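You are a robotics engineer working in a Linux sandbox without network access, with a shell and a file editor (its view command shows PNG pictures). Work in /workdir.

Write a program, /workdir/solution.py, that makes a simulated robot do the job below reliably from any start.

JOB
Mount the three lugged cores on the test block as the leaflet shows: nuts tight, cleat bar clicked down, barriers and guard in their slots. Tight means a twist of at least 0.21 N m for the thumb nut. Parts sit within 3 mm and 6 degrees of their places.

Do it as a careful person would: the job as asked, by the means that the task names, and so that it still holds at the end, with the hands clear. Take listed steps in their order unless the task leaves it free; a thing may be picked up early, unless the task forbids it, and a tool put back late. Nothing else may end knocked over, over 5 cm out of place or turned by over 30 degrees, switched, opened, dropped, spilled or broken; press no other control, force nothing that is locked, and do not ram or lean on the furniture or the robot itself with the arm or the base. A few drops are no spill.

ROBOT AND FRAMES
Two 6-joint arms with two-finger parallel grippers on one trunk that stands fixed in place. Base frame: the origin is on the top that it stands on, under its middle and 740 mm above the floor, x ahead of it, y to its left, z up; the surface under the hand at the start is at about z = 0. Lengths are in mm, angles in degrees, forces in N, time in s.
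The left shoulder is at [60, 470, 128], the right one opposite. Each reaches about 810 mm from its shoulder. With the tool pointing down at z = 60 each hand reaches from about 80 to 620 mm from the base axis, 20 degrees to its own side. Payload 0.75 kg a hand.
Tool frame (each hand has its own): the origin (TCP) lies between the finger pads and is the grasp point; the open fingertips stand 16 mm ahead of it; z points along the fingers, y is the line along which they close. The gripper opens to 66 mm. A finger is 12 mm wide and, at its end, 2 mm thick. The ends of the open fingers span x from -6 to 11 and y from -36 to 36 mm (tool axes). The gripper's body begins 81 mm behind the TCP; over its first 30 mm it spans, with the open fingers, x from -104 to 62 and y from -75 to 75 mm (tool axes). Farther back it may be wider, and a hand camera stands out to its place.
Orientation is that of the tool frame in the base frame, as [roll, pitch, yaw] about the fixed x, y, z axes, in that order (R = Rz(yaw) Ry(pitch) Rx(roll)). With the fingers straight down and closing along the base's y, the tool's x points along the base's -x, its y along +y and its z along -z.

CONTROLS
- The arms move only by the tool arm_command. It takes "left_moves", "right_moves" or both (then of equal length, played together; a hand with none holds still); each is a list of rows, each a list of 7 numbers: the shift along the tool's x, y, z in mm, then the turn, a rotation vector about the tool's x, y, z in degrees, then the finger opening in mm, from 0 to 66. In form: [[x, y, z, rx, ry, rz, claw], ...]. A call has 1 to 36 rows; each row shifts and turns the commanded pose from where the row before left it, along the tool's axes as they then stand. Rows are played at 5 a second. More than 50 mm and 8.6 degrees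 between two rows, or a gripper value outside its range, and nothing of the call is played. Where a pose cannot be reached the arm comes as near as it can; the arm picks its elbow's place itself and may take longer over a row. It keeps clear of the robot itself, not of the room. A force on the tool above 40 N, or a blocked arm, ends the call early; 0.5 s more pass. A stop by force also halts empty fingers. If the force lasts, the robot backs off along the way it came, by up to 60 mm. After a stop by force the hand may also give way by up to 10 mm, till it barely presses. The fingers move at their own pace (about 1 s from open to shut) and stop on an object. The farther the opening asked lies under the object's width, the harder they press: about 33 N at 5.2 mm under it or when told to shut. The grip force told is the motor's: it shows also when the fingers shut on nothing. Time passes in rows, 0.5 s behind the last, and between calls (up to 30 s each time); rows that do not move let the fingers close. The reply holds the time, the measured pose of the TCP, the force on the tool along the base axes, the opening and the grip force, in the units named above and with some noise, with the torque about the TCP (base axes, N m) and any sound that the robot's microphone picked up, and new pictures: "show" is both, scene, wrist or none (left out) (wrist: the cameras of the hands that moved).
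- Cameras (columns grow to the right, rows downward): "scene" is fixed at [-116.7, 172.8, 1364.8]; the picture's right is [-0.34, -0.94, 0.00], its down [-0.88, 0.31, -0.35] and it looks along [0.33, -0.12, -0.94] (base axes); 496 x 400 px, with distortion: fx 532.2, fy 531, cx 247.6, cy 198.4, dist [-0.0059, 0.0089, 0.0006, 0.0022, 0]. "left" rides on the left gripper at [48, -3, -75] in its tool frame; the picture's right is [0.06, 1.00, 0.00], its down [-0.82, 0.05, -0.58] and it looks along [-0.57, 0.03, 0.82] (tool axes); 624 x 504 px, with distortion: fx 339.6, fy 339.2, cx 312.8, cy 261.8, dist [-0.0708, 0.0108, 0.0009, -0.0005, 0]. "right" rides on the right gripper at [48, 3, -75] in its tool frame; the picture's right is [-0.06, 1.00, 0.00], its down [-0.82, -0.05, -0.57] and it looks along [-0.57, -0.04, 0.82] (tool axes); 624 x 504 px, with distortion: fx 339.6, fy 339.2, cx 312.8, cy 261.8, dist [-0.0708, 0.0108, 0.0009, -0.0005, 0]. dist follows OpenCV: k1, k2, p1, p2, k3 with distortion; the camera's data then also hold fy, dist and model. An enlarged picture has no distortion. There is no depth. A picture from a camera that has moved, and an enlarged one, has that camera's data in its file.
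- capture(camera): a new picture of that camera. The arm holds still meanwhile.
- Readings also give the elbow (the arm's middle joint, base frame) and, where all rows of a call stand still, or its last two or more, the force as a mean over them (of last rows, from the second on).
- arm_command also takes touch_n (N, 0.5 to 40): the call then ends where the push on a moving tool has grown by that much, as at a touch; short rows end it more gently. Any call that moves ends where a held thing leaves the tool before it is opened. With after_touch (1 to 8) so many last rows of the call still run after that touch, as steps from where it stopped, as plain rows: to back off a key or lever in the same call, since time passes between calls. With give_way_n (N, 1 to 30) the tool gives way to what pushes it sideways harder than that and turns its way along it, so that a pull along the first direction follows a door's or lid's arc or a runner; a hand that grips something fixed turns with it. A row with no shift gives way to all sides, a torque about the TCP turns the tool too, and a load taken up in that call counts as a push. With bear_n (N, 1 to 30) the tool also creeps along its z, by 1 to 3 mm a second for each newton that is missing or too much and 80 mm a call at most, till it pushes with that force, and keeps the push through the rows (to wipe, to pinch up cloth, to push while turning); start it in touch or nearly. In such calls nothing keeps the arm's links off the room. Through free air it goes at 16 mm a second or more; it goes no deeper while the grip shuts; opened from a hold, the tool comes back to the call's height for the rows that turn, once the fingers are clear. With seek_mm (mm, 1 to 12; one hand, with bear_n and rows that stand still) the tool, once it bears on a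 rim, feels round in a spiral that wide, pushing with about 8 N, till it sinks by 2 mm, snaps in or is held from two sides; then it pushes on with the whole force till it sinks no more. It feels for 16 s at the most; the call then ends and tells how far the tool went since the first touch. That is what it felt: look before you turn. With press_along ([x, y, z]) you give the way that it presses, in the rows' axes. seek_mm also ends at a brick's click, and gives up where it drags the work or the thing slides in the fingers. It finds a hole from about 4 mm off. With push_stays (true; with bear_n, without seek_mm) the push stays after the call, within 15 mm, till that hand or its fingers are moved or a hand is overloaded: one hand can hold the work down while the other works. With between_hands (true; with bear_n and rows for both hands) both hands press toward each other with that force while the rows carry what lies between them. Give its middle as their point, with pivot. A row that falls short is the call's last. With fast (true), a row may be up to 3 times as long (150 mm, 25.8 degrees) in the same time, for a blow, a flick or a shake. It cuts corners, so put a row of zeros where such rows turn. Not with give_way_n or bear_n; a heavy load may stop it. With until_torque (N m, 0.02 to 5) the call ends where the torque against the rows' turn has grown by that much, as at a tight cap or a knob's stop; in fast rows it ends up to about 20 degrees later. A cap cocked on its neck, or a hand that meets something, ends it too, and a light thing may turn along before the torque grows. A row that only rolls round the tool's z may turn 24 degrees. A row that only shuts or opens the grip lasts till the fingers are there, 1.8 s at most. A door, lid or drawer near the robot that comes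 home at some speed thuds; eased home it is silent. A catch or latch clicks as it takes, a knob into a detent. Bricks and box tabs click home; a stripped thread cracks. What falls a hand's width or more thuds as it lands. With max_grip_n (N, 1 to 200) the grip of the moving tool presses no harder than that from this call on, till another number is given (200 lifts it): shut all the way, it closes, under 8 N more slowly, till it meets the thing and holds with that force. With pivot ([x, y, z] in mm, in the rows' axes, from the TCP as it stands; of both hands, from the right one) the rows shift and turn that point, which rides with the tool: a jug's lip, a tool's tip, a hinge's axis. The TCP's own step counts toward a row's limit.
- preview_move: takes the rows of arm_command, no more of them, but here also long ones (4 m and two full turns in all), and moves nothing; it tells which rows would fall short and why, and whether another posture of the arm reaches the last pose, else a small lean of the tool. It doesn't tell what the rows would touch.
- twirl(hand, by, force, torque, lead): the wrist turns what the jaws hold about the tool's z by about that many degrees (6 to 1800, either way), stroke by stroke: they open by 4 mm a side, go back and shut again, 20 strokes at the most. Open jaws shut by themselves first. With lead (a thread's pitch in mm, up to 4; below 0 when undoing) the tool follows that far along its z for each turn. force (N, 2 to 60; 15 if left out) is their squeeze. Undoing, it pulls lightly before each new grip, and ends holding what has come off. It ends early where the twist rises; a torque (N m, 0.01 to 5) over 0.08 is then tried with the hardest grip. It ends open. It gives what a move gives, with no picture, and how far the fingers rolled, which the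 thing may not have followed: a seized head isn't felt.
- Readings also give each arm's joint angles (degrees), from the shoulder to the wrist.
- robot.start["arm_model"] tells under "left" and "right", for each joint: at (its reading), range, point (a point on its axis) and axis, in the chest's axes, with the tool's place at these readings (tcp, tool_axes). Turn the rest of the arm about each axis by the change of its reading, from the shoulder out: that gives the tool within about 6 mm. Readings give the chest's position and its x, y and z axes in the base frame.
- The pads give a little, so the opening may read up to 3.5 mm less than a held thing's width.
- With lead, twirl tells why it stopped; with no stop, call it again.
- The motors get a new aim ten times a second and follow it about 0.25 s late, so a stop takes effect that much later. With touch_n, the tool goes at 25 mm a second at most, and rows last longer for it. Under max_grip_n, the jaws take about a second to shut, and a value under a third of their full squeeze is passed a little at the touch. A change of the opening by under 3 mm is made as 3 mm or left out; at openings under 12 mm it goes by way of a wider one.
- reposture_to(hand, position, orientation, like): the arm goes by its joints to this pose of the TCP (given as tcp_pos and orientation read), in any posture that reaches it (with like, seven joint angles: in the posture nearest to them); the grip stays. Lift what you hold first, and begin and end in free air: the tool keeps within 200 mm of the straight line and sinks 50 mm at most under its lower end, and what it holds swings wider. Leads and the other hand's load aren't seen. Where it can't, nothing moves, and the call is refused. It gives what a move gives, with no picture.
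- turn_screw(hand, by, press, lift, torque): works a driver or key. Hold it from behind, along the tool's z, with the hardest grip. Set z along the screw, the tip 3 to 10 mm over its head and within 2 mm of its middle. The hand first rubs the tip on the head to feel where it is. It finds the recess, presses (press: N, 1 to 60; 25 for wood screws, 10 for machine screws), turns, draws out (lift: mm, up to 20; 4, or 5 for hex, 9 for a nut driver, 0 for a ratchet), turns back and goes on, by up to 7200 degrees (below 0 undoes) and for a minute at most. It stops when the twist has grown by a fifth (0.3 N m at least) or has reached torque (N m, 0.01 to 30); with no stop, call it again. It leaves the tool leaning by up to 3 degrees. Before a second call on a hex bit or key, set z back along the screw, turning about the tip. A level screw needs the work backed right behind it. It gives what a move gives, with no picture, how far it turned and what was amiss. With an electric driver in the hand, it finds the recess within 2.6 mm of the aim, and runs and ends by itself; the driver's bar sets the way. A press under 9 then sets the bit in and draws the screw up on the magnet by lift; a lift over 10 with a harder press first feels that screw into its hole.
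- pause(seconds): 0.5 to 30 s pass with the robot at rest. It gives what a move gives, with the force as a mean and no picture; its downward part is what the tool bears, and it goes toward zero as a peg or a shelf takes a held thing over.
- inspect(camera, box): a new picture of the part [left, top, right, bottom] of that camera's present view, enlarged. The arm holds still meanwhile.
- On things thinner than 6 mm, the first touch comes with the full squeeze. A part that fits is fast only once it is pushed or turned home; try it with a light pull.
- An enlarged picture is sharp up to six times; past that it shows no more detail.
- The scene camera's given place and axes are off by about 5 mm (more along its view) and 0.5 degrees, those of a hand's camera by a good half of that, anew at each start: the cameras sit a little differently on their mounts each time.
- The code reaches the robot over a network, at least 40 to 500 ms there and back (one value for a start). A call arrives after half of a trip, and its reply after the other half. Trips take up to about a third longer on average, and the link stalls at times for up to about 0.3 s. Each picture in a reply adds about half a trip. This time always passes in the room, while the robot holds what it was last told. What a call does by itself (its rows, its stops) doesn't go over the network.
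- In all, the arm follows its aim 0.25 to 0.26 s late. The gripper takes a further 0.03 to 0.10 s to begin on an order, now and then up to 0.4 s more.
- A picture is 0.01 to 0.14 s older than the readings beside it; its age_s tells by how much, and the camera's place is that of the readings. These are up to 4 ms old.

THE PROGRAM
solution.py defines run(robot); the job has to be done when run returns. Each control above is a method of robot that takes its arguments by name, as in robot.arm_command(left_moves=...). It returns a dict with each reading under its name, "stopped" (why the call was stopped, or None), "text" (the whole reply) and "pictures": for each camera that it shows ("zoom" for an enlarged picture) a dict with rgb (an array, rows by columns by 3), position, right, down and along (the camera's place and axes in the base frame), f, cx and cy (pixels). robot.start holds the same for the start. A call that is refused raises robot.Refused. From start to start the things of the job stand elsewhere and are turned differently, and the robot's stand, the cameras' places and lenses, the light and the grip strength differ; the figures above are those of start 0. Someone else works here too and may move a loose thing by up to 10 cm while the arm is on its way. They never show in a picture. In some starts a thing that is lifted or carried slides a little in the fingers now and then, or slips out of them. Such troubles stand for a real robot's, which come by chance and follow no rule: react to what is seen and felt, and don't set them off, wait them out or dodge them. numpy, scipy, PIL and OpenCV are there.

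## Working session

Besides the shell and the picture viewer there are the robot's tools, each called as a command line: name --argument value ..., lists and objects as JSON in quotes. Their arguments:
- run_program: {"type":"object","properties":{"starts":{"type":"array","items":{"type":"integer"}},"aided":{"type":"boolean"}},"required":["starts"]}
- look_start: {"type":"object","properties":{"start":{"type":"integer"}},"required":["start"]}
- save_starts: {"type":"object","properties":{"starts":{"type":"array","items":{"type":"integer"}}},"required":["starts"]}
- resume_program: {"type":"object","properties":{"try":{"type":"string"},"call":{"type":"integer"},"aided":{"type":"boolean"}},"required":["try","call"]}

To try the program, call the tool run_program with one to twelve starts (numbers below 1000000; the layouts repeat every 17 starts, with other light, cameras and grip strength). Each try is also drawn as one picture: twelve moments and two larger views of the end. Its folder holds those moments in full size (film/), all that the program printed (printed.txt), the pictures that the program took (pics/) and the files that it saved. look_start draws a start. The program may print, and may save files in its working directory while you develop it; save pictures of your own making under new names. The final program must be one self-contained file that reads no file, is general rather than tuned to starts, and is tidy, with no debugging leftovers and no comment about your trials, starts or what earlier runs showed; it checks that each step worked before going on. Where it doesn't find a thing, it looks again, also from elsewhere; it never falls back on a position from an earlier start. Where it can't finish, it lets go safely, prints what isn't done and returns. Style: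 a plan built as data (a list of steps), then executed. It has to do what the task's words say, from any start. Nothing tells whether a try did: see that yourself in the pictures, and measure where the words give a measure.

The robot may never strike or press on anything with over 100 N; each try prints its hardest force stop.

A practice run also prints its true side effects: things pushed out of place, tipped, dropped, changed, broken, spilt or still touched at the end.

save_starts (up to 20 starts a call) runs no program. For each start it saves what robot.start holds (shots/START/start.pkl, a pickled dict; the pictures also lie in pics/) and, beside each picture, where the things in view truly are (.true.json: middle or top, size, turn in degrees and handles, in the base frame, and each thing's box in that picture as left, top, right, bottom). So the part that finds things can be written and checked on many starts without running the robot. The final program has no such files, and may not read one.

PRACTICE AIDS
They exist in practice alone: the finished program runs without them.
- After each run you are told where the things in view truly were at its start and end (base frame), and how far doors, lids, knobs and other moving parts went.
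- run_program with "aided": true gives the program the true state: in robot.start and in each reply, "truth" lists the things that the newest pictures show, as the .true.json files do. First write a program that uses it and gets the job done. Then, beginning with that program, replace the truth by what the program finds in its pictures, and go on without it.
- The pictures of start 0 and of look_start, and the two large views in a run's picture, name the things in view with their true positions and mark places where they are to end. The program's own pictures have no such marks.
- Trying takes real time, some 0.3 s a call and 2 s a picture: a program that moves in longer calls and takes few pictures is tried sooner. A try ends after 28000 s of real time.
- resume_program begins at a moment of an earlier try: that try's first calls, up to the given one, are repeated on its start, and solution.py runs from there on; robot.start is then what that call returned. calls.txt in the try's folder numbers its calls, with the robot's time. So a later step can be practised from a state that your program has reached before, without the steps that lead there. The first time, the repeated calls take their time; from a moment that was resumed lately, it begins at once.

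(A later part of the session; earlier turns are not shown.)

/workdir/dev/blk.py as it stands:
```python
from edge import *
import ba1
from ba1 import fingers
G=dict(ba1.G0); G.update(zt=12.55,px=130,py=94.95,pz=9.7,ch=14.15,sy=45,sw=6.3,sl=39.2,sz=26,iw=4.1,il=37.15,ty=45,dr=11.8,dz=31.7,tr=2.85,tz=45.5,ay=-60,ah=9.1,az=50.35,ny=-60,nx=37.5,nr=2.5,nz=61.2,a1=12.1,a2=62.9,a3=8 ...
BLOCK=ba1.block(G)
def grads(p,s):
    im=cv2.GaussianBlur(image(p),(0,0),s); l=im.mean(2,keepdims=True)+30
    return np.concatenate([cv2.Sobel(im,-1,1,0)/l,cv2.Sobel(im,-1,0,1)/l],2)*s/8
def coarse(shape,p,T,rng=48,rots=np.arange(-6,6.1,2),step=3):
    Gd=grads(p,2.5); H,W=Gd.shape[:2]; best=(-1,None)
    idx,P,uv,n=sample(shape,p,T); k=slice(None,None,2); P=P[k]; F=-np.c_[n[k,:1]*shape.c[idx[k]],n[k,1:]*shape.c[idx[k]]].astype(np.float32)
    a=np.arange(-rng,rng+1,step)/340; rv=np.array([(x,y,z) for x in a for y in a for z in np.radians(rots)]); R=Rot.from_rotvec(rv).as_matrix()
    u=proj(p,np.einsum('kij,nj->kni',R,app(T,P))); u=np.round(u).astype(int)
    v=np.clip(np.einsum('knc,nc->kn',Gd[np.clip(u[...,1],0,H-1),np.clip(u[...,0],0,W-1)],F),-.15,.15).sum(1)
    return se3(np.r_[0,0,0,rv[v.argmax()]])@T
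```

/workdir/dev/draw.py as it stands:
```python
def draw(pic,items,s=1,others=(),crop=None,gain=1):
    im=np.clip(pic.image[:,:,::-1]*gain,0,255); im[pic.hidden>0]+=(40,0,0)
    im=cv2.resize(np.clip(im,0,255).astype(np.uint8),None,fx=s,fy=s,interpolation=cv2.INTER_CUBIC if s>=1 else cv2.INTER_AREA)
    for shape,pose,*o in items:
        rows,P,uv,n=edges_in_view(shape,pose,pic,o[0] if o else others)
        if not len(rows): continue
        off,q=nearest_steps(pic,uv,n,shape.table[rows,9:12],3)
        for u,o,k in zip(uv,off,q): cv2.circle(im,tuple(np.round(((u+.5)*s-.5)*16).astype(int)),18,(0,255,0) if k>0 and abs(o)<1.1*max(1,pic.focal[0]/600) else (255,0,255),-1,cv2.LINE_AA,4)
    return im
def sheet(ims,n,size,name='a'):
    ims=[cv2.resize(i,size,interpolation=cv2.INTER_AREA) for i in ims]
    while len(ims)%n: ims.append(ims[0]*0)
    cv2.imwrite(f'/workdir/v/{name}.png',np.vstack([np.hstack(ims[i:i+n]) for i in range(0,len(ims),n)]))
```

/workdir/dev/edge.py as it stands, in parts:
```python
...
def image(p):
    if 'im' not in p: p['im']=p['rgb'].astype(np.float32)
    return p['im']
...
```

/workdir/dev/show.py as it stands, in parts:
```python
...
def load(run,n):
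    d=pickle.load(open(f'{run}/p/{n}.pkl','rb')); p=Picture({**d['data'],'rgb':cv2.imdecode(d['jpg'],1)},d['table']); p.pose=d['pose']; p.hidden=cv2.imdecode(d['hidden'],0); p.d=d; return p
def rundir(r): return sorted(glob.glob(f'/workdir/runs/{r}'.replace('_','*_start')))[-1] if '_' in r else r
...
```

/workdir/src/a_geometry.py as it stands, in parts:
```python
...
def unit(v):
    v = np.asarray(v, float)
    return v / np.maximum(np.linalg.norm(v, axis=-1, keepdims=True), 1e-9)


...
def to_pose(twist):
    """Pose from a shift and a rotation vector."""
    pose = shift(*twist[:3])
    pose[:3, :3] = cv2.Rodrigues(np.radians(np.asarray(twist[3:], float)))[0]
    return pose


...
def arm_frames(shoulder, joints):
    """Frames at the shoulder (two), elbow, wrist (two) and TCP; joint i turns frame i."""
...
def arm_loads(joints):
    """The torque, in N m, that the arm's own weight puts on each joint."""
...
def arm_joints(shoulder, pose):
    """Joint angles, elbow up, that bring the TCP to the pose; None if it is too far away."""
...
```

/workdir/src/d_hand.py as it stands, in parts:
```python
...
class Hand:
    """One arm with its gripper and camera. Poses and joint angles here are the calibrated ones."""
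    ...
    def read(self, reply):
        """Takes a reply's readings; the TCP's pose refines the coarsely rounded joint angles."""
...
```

```bash
cd /workdir/dev; cat core.py; cat > st2.py <<'E'
from core import *
np.set_printoptions(precision=2,suppress=True,linewidth=200)
def track(run,side):
    st,C=pickle.load(open(f'/workdir/runs/{run}/calls.pkl','rb'))
    h=Hand.__new__(Hand); h.side=side; h.sign=1 if side=='left' else -1; h.shoulder=np.array([60,470.*h.sign,128]); h.offsets=np.zeros(6); h.read(st)
    aim=h.tool; out=[]; ok=True
    for n,k,kw,r in C:
        if side+'_moves' not in kw: continue
        for row in kw[side+'_moves']: aim=aim@to_pose(row[:6])
        h.read(r)
        if r['stopped'] or 'out of reach' in r['text']: aim=h.tool; ok=True
        if 'bear_n' in kw: ok=False
        qa=arm_joints(h.shoulder,aim)
        if ok and qa is not None: out.append((n,qa,h.readings.copy(),len(kw[side+'_moves']),r['time_s'],r[side+'_ft_force']))
    return out
if __name__=='__main__':
    o=track(sys.argv[1],sys.argv[2]); f=lambda v:' '.join('%5.2f'%x for x in np.clip(v,-9.9,99))
    for a,b in zip(o,o[1:]):
        if int(sys.argv[3])<=b[0]<=int(sys.argv[4]): print(b[0],'%2d'%b[3],'daim',f(b[1]-a[1]),'| dq',f(b[2]-a[2]),'| off',f(b[1]-b[2]+SAG*arm_loads(b[2])))
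E
python3 st2.py 023_start8 left 600 716
```

```text
import glob,pickle,json,time,sys
for _f in sorted(glob.glob('/workdir/src/*.py')): exec(compile(open(_f).read(),_f,'exec'))
np.set_printoptions(precision=2,suppress=True,linewidth=170)
exec(open('/workdir/dev/draw.py').read())
601  3 daim -0.57  0.39  1.52  0.48 -2.02  0.71 | dq -0.06  0.31  1.72  0.63 -2.09  0.11 | off -0.33  1.88  0.70 -0.19 -0.21  1.25
603  2 daim  0.00 -0.00 -0.00 -0.44 -0.17  0.00 | dq -0.09  0.07  0.08 -0.52 -0.11  0.02 | off -0.24  1.82  0.62 -0.10 -0.27  1.23
604  2 daim  0.64 -1.60 -1.16  0.36  0.35  0.07 | dq  0.24 -0.25 -0.02  0.17 -0.11  0.37 | off  0.17  0.47 -0.52  0.09  0.19  0.94
605  2 daim -0.00  0.00  0.00 -0.39  0.02 -0.46 | dq  0.00 -0.03 -0.52 -0.07  0.38  0.01 | off  0.17  0.50  0.00 -0.23 -0.17  0.47
606  2 daim -0.00  0.00  0.00 -0.15  0.28 -0.12 | dq  0.00 -0.05 -0.06 -0.00 -0.09 -0.09 | off  0.16  0.56  0.06 -0.38  0.20  0.44
607  2 daim -0.61  1.51  0.80  0.31 -0.02 -0.24 | dq -0.11  0.04  0.30 -0.06  0.13 -0.38 | off -0.33  2.03  0.57 -0.01  0.05  0.58
608  2 daim  0.00 -0.00 -0.00  0.17 -0.06  0.57 | dq -0.12  0.32  0.01  0.37  0.19  0.01 | off -0.21  1.71  0.55 -0.22 -0.20  1.13
609  2 daim  0.00 -0.00 -0.00  0.05 -0.32  0.00 | dq -0.04 -0.00  0.02 -0.03 -0.47 -0.02 | off -0.17  1.71  0.53 -0.13 -0.04  1.15
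610  2 daim -0.00  0.00  0.00  0.18  0.30 -0.66 | dq  0.00 -0.00  0.06 -0.03  0.07  0.06 | off -0.17  1.72  0.47  0.07  0.18  0.43
611  7 daim  0.00  1.09  1.89  0.13 -2.70 -0.42 | dq  0.02  1.12  0.94  0.02 -1.78 -0.27 | off -0.19  1.69  1.42  0.18 -0.74  0.28
612  2 daim -0.15  0.39  0.12  0.01 -0.17 -0.03 | dq  0.01 -0.00  0.29  0.22 -0.51 -0.21 | off -0.34  2.08  1.25 -0.03 -0.41  0.46
614  3 daim  0.00  0.00  0.00  0.00  0.00  0.00 | dq  0.00 -0.01  0.01  0.00  0.01  0.00 | off -0.35  2.10  1.24 -0.03 -0.42  0.45
615 11 daim  0.02 -3.60 -7.90 -0.60  9.21  1.86 | dq -0.04 -1.94 -6.35 -0.48  8.58  1.43 | off -0.29  0.42 -0.29 -0.14  0.22  0.88
616  3 daim  0.00  0.00  0.00  0.00  0.00  0.00 | dq  0.01  0.01 -0.10  0.00  0.31 -0.03 | off -0.30  0.42 -0.19 -0.14 -0.09  0.91
618 33 daim 61.67 -9.90 46.20 -7.50 19.39 -9.90 | dq 62.69 -9.90 46.72 -8.72 19.18 -9.90 | off -1.31  1.73 -0.73  1.17  0.06 -1.16
652 16 daim -9.90 45.11 -9.90  7.91 -9.90 -9.90 | dq -9.90 44.90 -9.90  7.74 -9.90 -9.90 | off -0.78  2.64 -2.31  1.26  0.71  0.03
654  5 daim -0.19  1.19  4.91  0.56 -4.84 -0.79 | dq -0.14  1.37  3.68  0.44 -4.81 -0.67 | off -0.83  2.47 -1.09  1.37  0.68 -0.09
656  2 daim -0.11  0.13  0.57  0.13 -0.64 -0.23 | dq -0.13  0.29  0.38  0.18 -0.42 -0.33 | off -0.82  2.30 -0.91  1.32  0.45  0.01
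657  8 daim  0.05  1.25  2.24  0.22 -3.28 -0.63 | dq -0.06  1.16  2.28  0.18 -3.29 -0.68 | off -0.70  2.39 -0.96  1.36  0.47  0.06
658  3 daim  0.00  0.00  0.00  0.00  0.00  0.00 | dq  0.01  0.02  0.16  0.00 -0.30 -0.01 | off -0.71  2.38 -1.12  1.36  0.77  0.07
659  6 daim -0.09 -2.26 -3.02 -0.35  3.15  1.06 | dq -0.18 -0.75 -2.18  0.08  3.33  0.29 | off -0.62  0.86 -1.95  0.93  0.58  0.84
660  8 daim -0.32 -1.57 -4.84 -0.23  6.33  1.01 | dq -0.12 -1.63 -4.66 -0.31  6.23  1.49 | off -0.82  0.92 -2.12  1.02  0.68  0.36
662 32 daim -9.90 25.10 -9.90 -9.90 10.59 99.00 | dq -9.90 24.73 -9.90 -9.90 11.27 99.00 | off -0.21  1.60  0.79 -0.17  0.08  1.22
664  7 daim  0.87 -3.03  7.46 -0.45 -5.97  0.80 | dq  0.38 -1.73  7.83 -0.41 -6.05  0.91 | off  0.28  0.29  0.42 -0.21  0.16  1.11
666  4 daim -0.61  1.75  1.91 -0.03 -2.01  0.04 | dq -0.03  0.40  1.41 -0.09 -1.78  0.06 | off -0.30  1.64  0.92 -0.15 -0.07  1.08
668  2 daim -0.00  0.00  0.00 -0.18  0.32  0.06 | dq -0.04 -0.00  0.27 -0.40 -0.05  0.01 | off -0.26  1.65  0.65  0.08  0.30  1.14
669  2 daim -0.00 -0.00 -0.00  0.54 -0.01  0.02 | dq -0.01  0.15  0.01  0.35  0.20  0.09 | off -0.25  1.50  0.64  0.27  0.08  1.07
670  2 daim -0.09 -1.62  0.39  0.07 -0.49 -0.60 | dq -0.03 -0.02  0.10  0.22 -0.20 -0.08 | off -0.31 -0.09  0.92  0.12 -0.20  0.55
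671  2 daim -0.01 -0.34  0.02 -0.33 -0.13 -0.04 | dq  0.02 -0.27  0.02 -0.18 -0.49  0.01 | off -0.34 -0.15  0.93 -0.03  0.16  0.51
672  2 daim -0.00  0.00  0.00 -0.06  0.51 -0.01 | dq -0.01 -0.05  0.04 -0.02  0.77 -0.10 | off -0.33 -0.10  0.89 -0.07 -0.10  0.60
673  2 daim  0.00 -0.00 -0.00 -0.01 -0.61  0.55 | dq  0.01 -0.05  0.03 -0.18 -0.70  0.11 | off -0.34 -0.06  0.86  0.10  0.00  1.04
674  2 daim -0.00  0.00  0.00  0.21  0.41 -0.00 | dq -0.03 -0.06  0.22  0.18  0.06 -0.02 | off -0.31  0.01  0.65  0.13  0.35  1.06
675  7 daim  0.00  1.54  3.60  0.02 -3.54  0.29 | dq -0.00 -0.40  2.99 -0.00 -3.52  0.32 | off -0.31  1.95  1.25  0.16  0.35  1.03
676  3 daim  0.00  0.03  0.52  0.00 -0.55  0.08 | dq -0.01 -0.08  0.31 -0.10 -0.58  0.11 | off -0.30  2.06  1.46  0.26  0.38  1.00
678 11 daim -0.02  0.38 -9.10  0.06  7.89 -1.16 | dq -0.21  0.89 -7.63  0.32  8.26 -0.72 | off -0.11  1.55 -0.01 -0.00 -0.01  0.56
680  4 daim  1.17 -3.99  8.24 -2.04 -7.14  1.96 | dq  0.74 -2.40  7.40 -1.61 -7.09  1.41 | off  0.33 -0.05  0.82 -0.42 -0.03  1.11
682  2 daim  0.08 -0.63  1.85 -0.25 -1.82  0.19 | dq  0.04 -0.71  2.02 -0.38 -2.07  0.31 | off  0.37  0.02  0.66 -0.29  0.23  1.00
684  2 daim -0.00  0.00  0.00  0.42  0.26 -0.59 | dq  0.22 -0.01 -0.01  0.20  0.28 -0.50 | off  0.15  0.03  0.67 -0.07  0.22  0.92
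685  2 daim  0.00 -0.00 -0.00 -0.64 -0.28  0.79 | dq  0.00 -0.04  0.02 -0.19 -0.00  0.31 | off  0.15  0.07  0.65 -0.51 -0.06  1.40
686  2 daim  0.00 -0.00 -0.00 -0.24 -0.13  0.28 | dq  0.03 -0.05 -0.02 -0.21  0.00  0.28 | off  0.12  0.12  0.67 -0.54 -0.19  1.39
687  2 daim  0.00 -0.00 -0.00 -0.09 -0.09  0.03 | dq  0.00 -0.02 -0.01 -0.00  0.01 -0.00 | off  0.12  0.14  0.68 -0.63 -0.28  1.42
688  2 daim  0.00 -0.00 -0.00 -0.09 -0.08  0.02 | dq  0.00  0.02 -0.04 -0.70 -0.10  0.61 | off  0.12  0.12  0.72 -0.01 -0.27  0.84
689  2 daim  0.00  0.00  0.00  0.82 -0.01 -1.15 | dq  0.01 -0.03  0.20  0.68 -0.39 -0.93 | off  0.11  0.15  0.53  0.13  0.12  0.62
690  2 daim -0.00  0.00  0.00 -0.28  0.41  0.94 | dq  0.01 -0.04  0.01 -0.18  0.32  0.41 | off  0.10  0.19  0.52  0.03  0.21  1.14
691  8 daim  0.00  1.69  3.36 -0.17 -3.61  0.47 | dq  0.04  0.11  2.41 -0.26 -3.39  0.32 | off  0.06  1.78  1.47  0.13  0.00  1.30
692  2 daim  0.00  0.07  0.46 -0.02 -0.52  0.07 | dq  0.03  0.01  0.20 -0.13 -0.51  0.09 | off  0.04  1.83  1.73  0.23 -0.01  1.27
694 11 daim -0.03 -0.22 -8.03  0.27  7.39 -1.48 | dq -0.11  0.34 -6.66  0.49  7.49 -0.78 | off  0.11  1.28  0.36  0.01 -0.13  0.57
696  4 daim  0.69 -4.61  9.34 -1.72 -8.33  2.27 | dq  0.58 -3.14  8.62 -1.53 -8.44  1.67 | off  0.23 -0.22  1.08 -0.17  0.01  1.17
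698  2 daim -0.59 -0.39  1.59 -0.03 -1.60  0.28 | dq -0.03 -0.27  1.39  0.05 -1.41  0.13 | off -0.34 -0.34  1.28 -0.25 -0.17  1.32
700  2 daim  0.00 -0.00 -0.00 -0.28 -0.01  0.24 | dq -0.04 -0.30  0.41 -0.34 -0.24  0.58 | off -0.30 -0.05  0.87 -0.18  0.06  0.98
701  2 daim  0.00 -0.00 -0.00  0.33 -0.12 -0.89 | dq -0.02 -0.04  0.03  0.02  0.10 -0.40 | off -0.28 -0.01  0.84  0.12 -0.16  0.49
702  2 daim -0.00 -0.00 -0.00  0.14 -0.24  0.00 | dq  0.02  0.01  0.08  0.17 -0.43 -0.01 | off -0.30 -0.02  0.76  0.10  0.03  0.50
703  2 daim  0.00  0.00  0.00 -0.25  0.27  0.58 | dq  0.01 -0.04  0.00 -0.18  0.21  0.12 | off -0.31  0.02  0.76  0.04  0.09  0.96
704  2 daim -0.00 -0.00 -0.00  0.19 -0.25  0.00 | dq -0.01 -0.06  0.08  0.08 -0.23  0.08 | off -0.30  0.08  0.69  0.14  0.06  0.88
705  8 daim  0.01  1.68  3.44 -0.36 -3.35  0.64 | dq -0.04  0.09  2.25 -0.18 -2.87  0.30 | off -0.25  1.67  1.88 -0.04 -0.41  1.22
706  2 daim  0.00  0.10  0.41 -0.03 -0.50  0.08 | dq -0.01  0.00  0.37 -0.29 -0.82  0.11 | off -0.24  1.76  1.91  0.22 -0.08  1.19
708 11 daim -0.13 -2.29 -7.22  0.51  7.06 -1.66 | dq -0.32 -0.67 -5.07  0.80  6.62 -1.02 | off -0.05  0.13 -0.23 -0.08  0.35  0.55
710  4 daim  1.64 -0.80  4.64 -3.47 -4.18  2.71 | dq  1.39 -0.74  3.58 -3.42 -3.89  2.30 | off  0.20  0.05  0.84 -0.10  0.07  0.97
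712  3 daim  0.00  1.67  1.71  0.02 -1.92  0.24 | dq  0.11 -0.01  1.97 -0.20 -2.12  0.51 | off  0.10  1.73  0.57  0.13  0.28  0.70
714  8 daim  0.01  0.61  2.49 -0.27 -3.03  0.96 | dq -0.05  0.49  1.55 -0.08 -2.68  0.12 | off  0.16  1.85  1.52 -0.06 -0.07  1.55
715  2 daim  0.00  0.11  0.39 -0.05 -0.49  0.12 | dq -0.01 -0.03  0.23 -0.11 -0.47  0.18 | off  0.17  2.00  1.68  0.01 -0.08  1.48
```

```bash
cd /workdir; sed -n '/STATE 6/,/STATE 7/p' runs/023_start1/log.txt | grep "hold\|arm_c" | cut -c1-200; cd dev; python3 show.py 023_1 486 494 510 514 n=2 s=1.2; grep -n "bar\|pin\|saddle" blk.py | head -20
```

```text
[480 1395]  hold (-1.4 -0.1 -1.1 -0.0 -0.1 0.0) px 0.2 99 104 w 15.0
[482 1402]  hold (-1.4 -0.1 -1.1 -0.0 -0.1 0.0) px 0.1 94 104 w 15.0
[484 1405]  hold (-1.4 -0.1 -1.1 -0.0 -0.1 0.0) px 0.1 94 104 w 15.0
[486 1407]  hold (-1.4 -0.1 -1.1 -0.0 -0.1 0.0) px 0.1 87 104 w 15.0
[494 1420]  hold (-1.5 -0.1 -1.4 -0.3 1.0 0.1) px 0.9 87 103 w 15.0
[496 1424]  hold (-1.5 -0.1 -1.4 -0.3 1.0 0.1) px 0.0 86 103 w 15.0
[498 1426]  hold (-1.5 -0.1 -1.4 -0.3 1.0 0.1) px 0.1 91 103 w 15.0
[500 1428]  hold (-1.5 -0.1 -1.4 -0.3 1.0 0.1) px 0.0 89 103 w 15.0
[510 1443]  hold (-1.9 -0.1 -1.3 -0.2 3.0 0.1) px 1.8 80 102 w 15.0
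```

View /workdir/v/a.png

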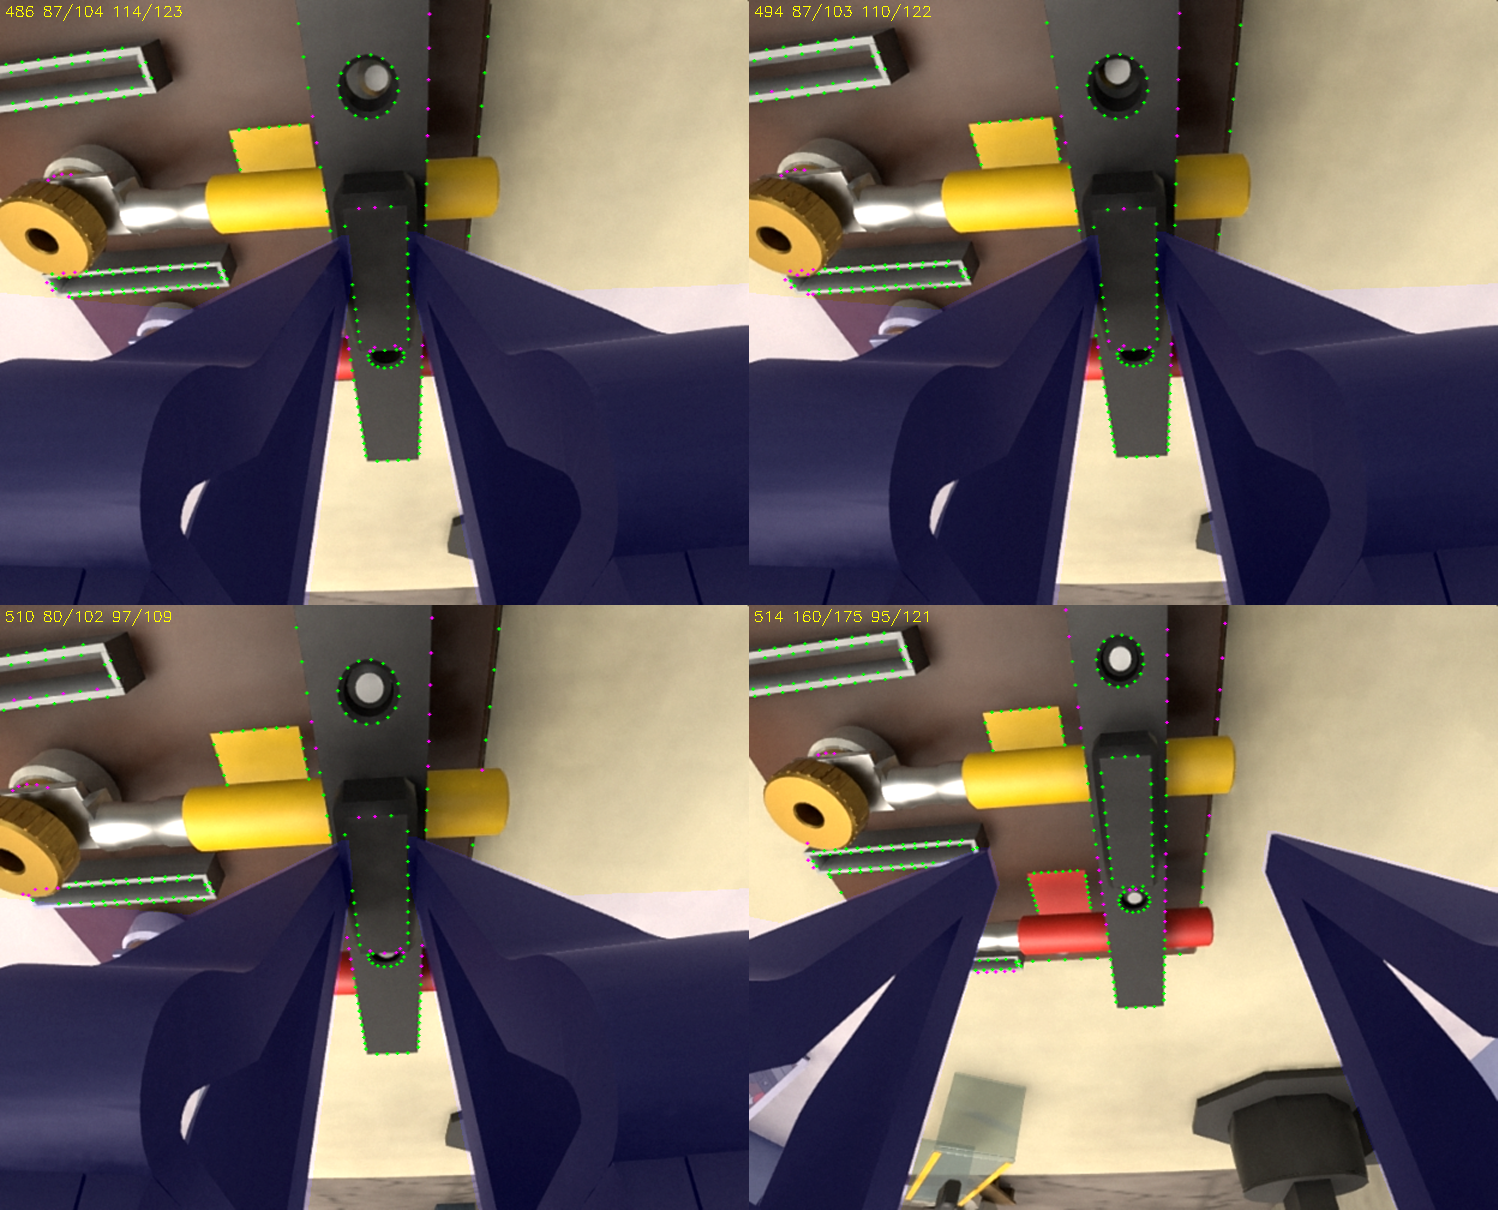

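```bash
cd /workdir/dev; python3 show.py 023_8 655 667 677 729 n=2 s=1.2
```

```text
(no output)
```

View /workdir/v/a.png

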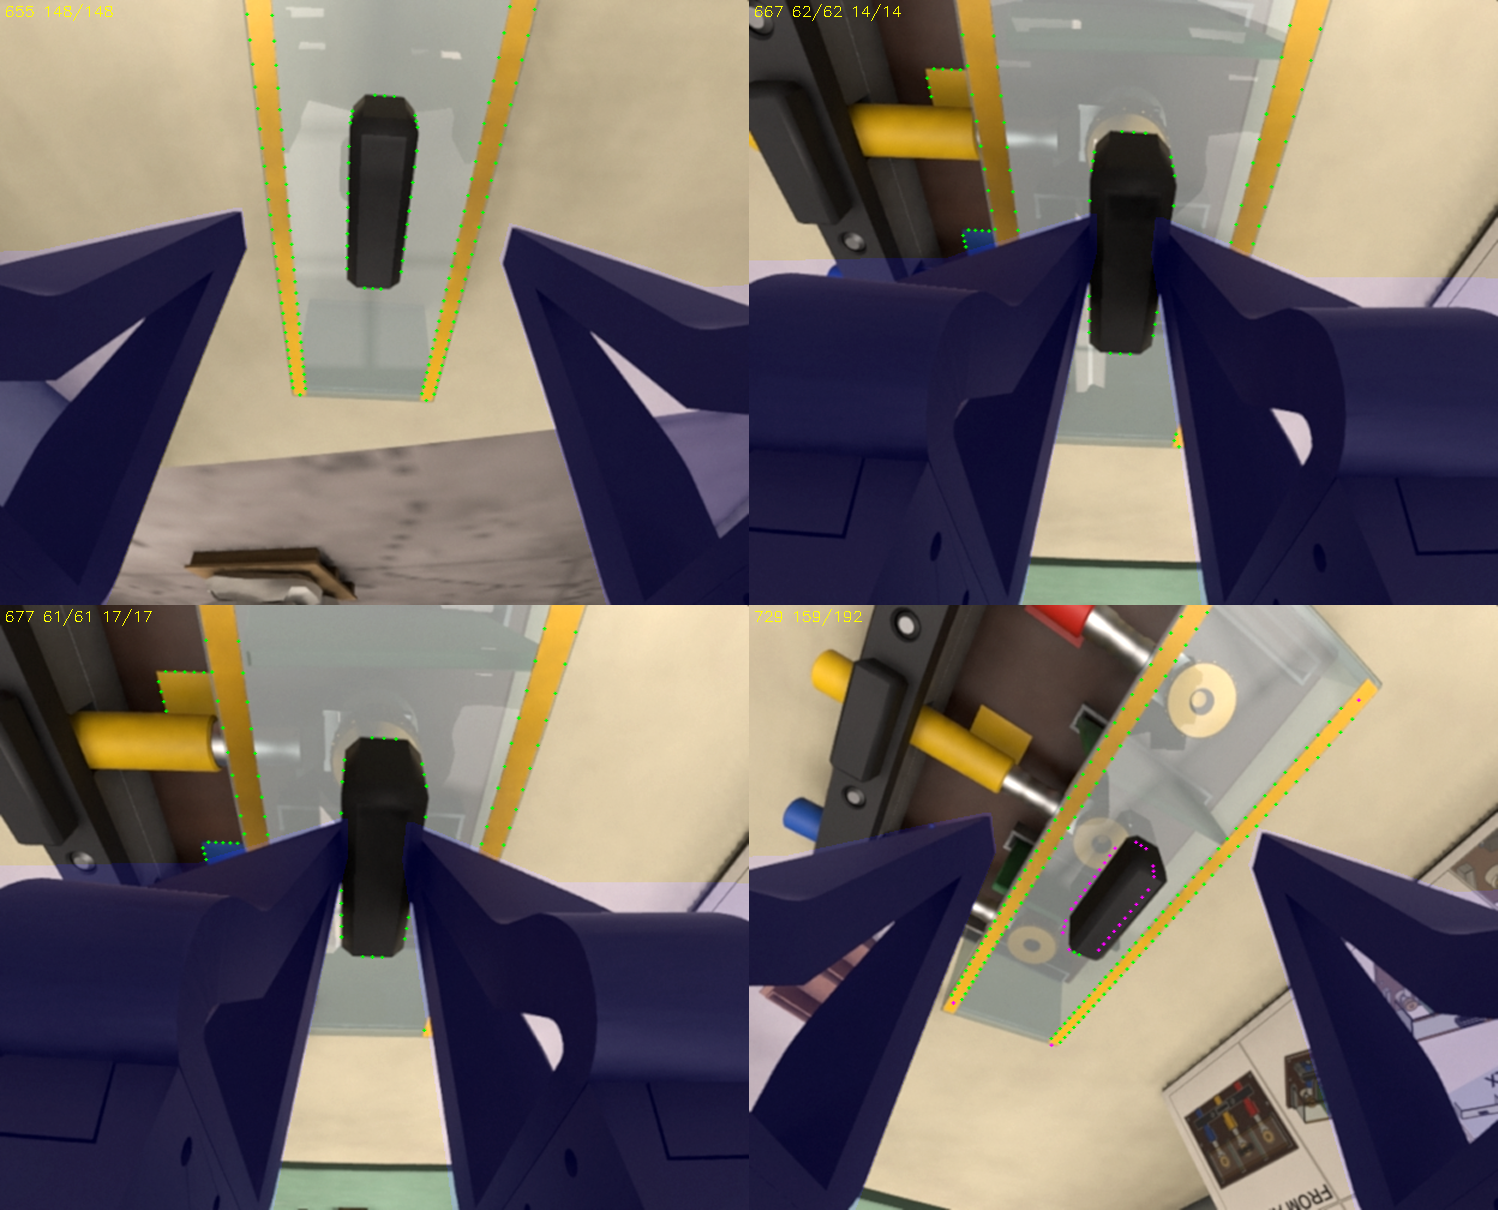

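```bash
cd /workdir/dev; cat > t1.py <<'E'
from show import *
run=rundir('023_8'); ims=[]
for n,(x,y) in ((511,(502,130)),(511,(155,150)),(645,(502,150)),(645,(130,150)),(579,(180,100)),(613,(490,150))):
    p=load(run,n); im=p.image[max(y-70,0):y+70,x-55:x+55]; im=np.clip((im/255)**0.75*255,0,255).astype(np.uint8)[...,::-1]
    ims.append(cv2.resize(im,(440,560),interpolation=cv2.INTER_CUBIC))
sheet(ims,3,(440,560))
E
python3 t1.py
```

```text
(no output)
```

View /workdir/v/a.png

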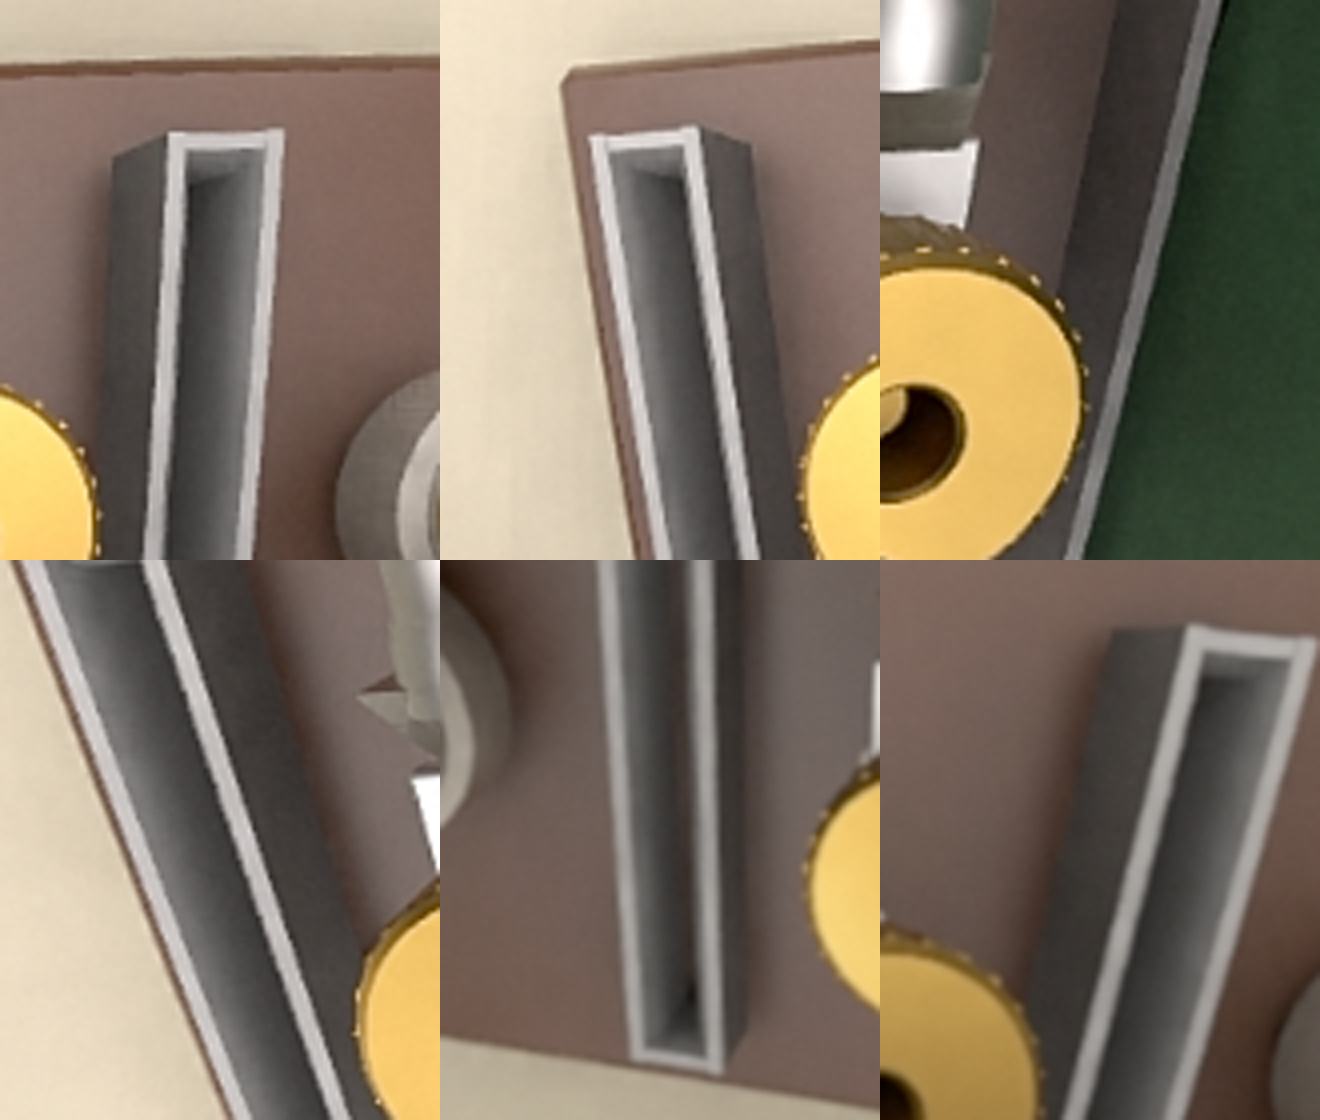

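```bash
cd /workdir/dev; cat > st3.py <<'E'
from core import *
R=[]
for r in sorted(glob.glob('/workdir/runs/0[12]*/moves.pkl')):
    M=pickle.load(open(r,'rb'))
    for m,prev in zip(M[1:],M):
        n,side,q0,s0,path,q1,s1,ok,f1,f2,F=m
        sh=np.array([60,470*(1 if side=='left' else -1),128.]); a,b,c=[arm_frames(sh,q)[-1][:3,3] for q in(q0,path[-1],q1)]
        d=b-a
        if f1=='glide' and d[2]<-1 and ok and np.hypot(*d[:2])<4 and abs((c-b)[2])<4:
            rad=unit(np.r_[a[:2]-sh[:2],0]); tan=np.cross(Z,rad); R.append((-d[2],(c-b)@rad,(c-b)@tan,(c-b)[2],np.hypot(*d[:2]),len(path)))
R=np.array(R)
for lo,hi in((1,4),(4,10),(10,20),(20,40)):
    for st in(0,1):
        m=(R[:,0]>=lo)&(R[:,0]<hi)&((R[:,4]>.05)==st)
        if m.sum()>2: print(lo,hi,'slanted' if st else 'straight',m.sum(),'mean',R[m,1:4].mean(0),'sd',R[m,1:4].std(0))
E
python3 st3.py
```

```text
1 4 straight 33 mean [ 0.25 -0.1   1.29] sd [0.35 0.42 1.14]
1 4 slanted 30 mean [0.13 0.17 0.18] sd [0.88 0.75 1.64]
4 10 straight 8 mean [-0.26  0.12  1.03] sd [0.97 0.55 1.1 ]
4 10 slanted 63 mean [-0.   -0.   -0.25] sd [0.6  0.94 1.2 ]
10 20 straight 53 mean [-0.14  0.02  0.17] sd [0.79 0.59 1.08]
10 20 slanted 22 mean [-0.2  -0.06 -0.49] sd [0.91 0.91 1.32]
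20 40 straight 19 mean [0.31 0.2  1.08] sd [0.57 0.52 0.95]
20 40 slanted 73 mean [-0.26  0.05 -0.06] sd [0.82 0.89 1.07]
```

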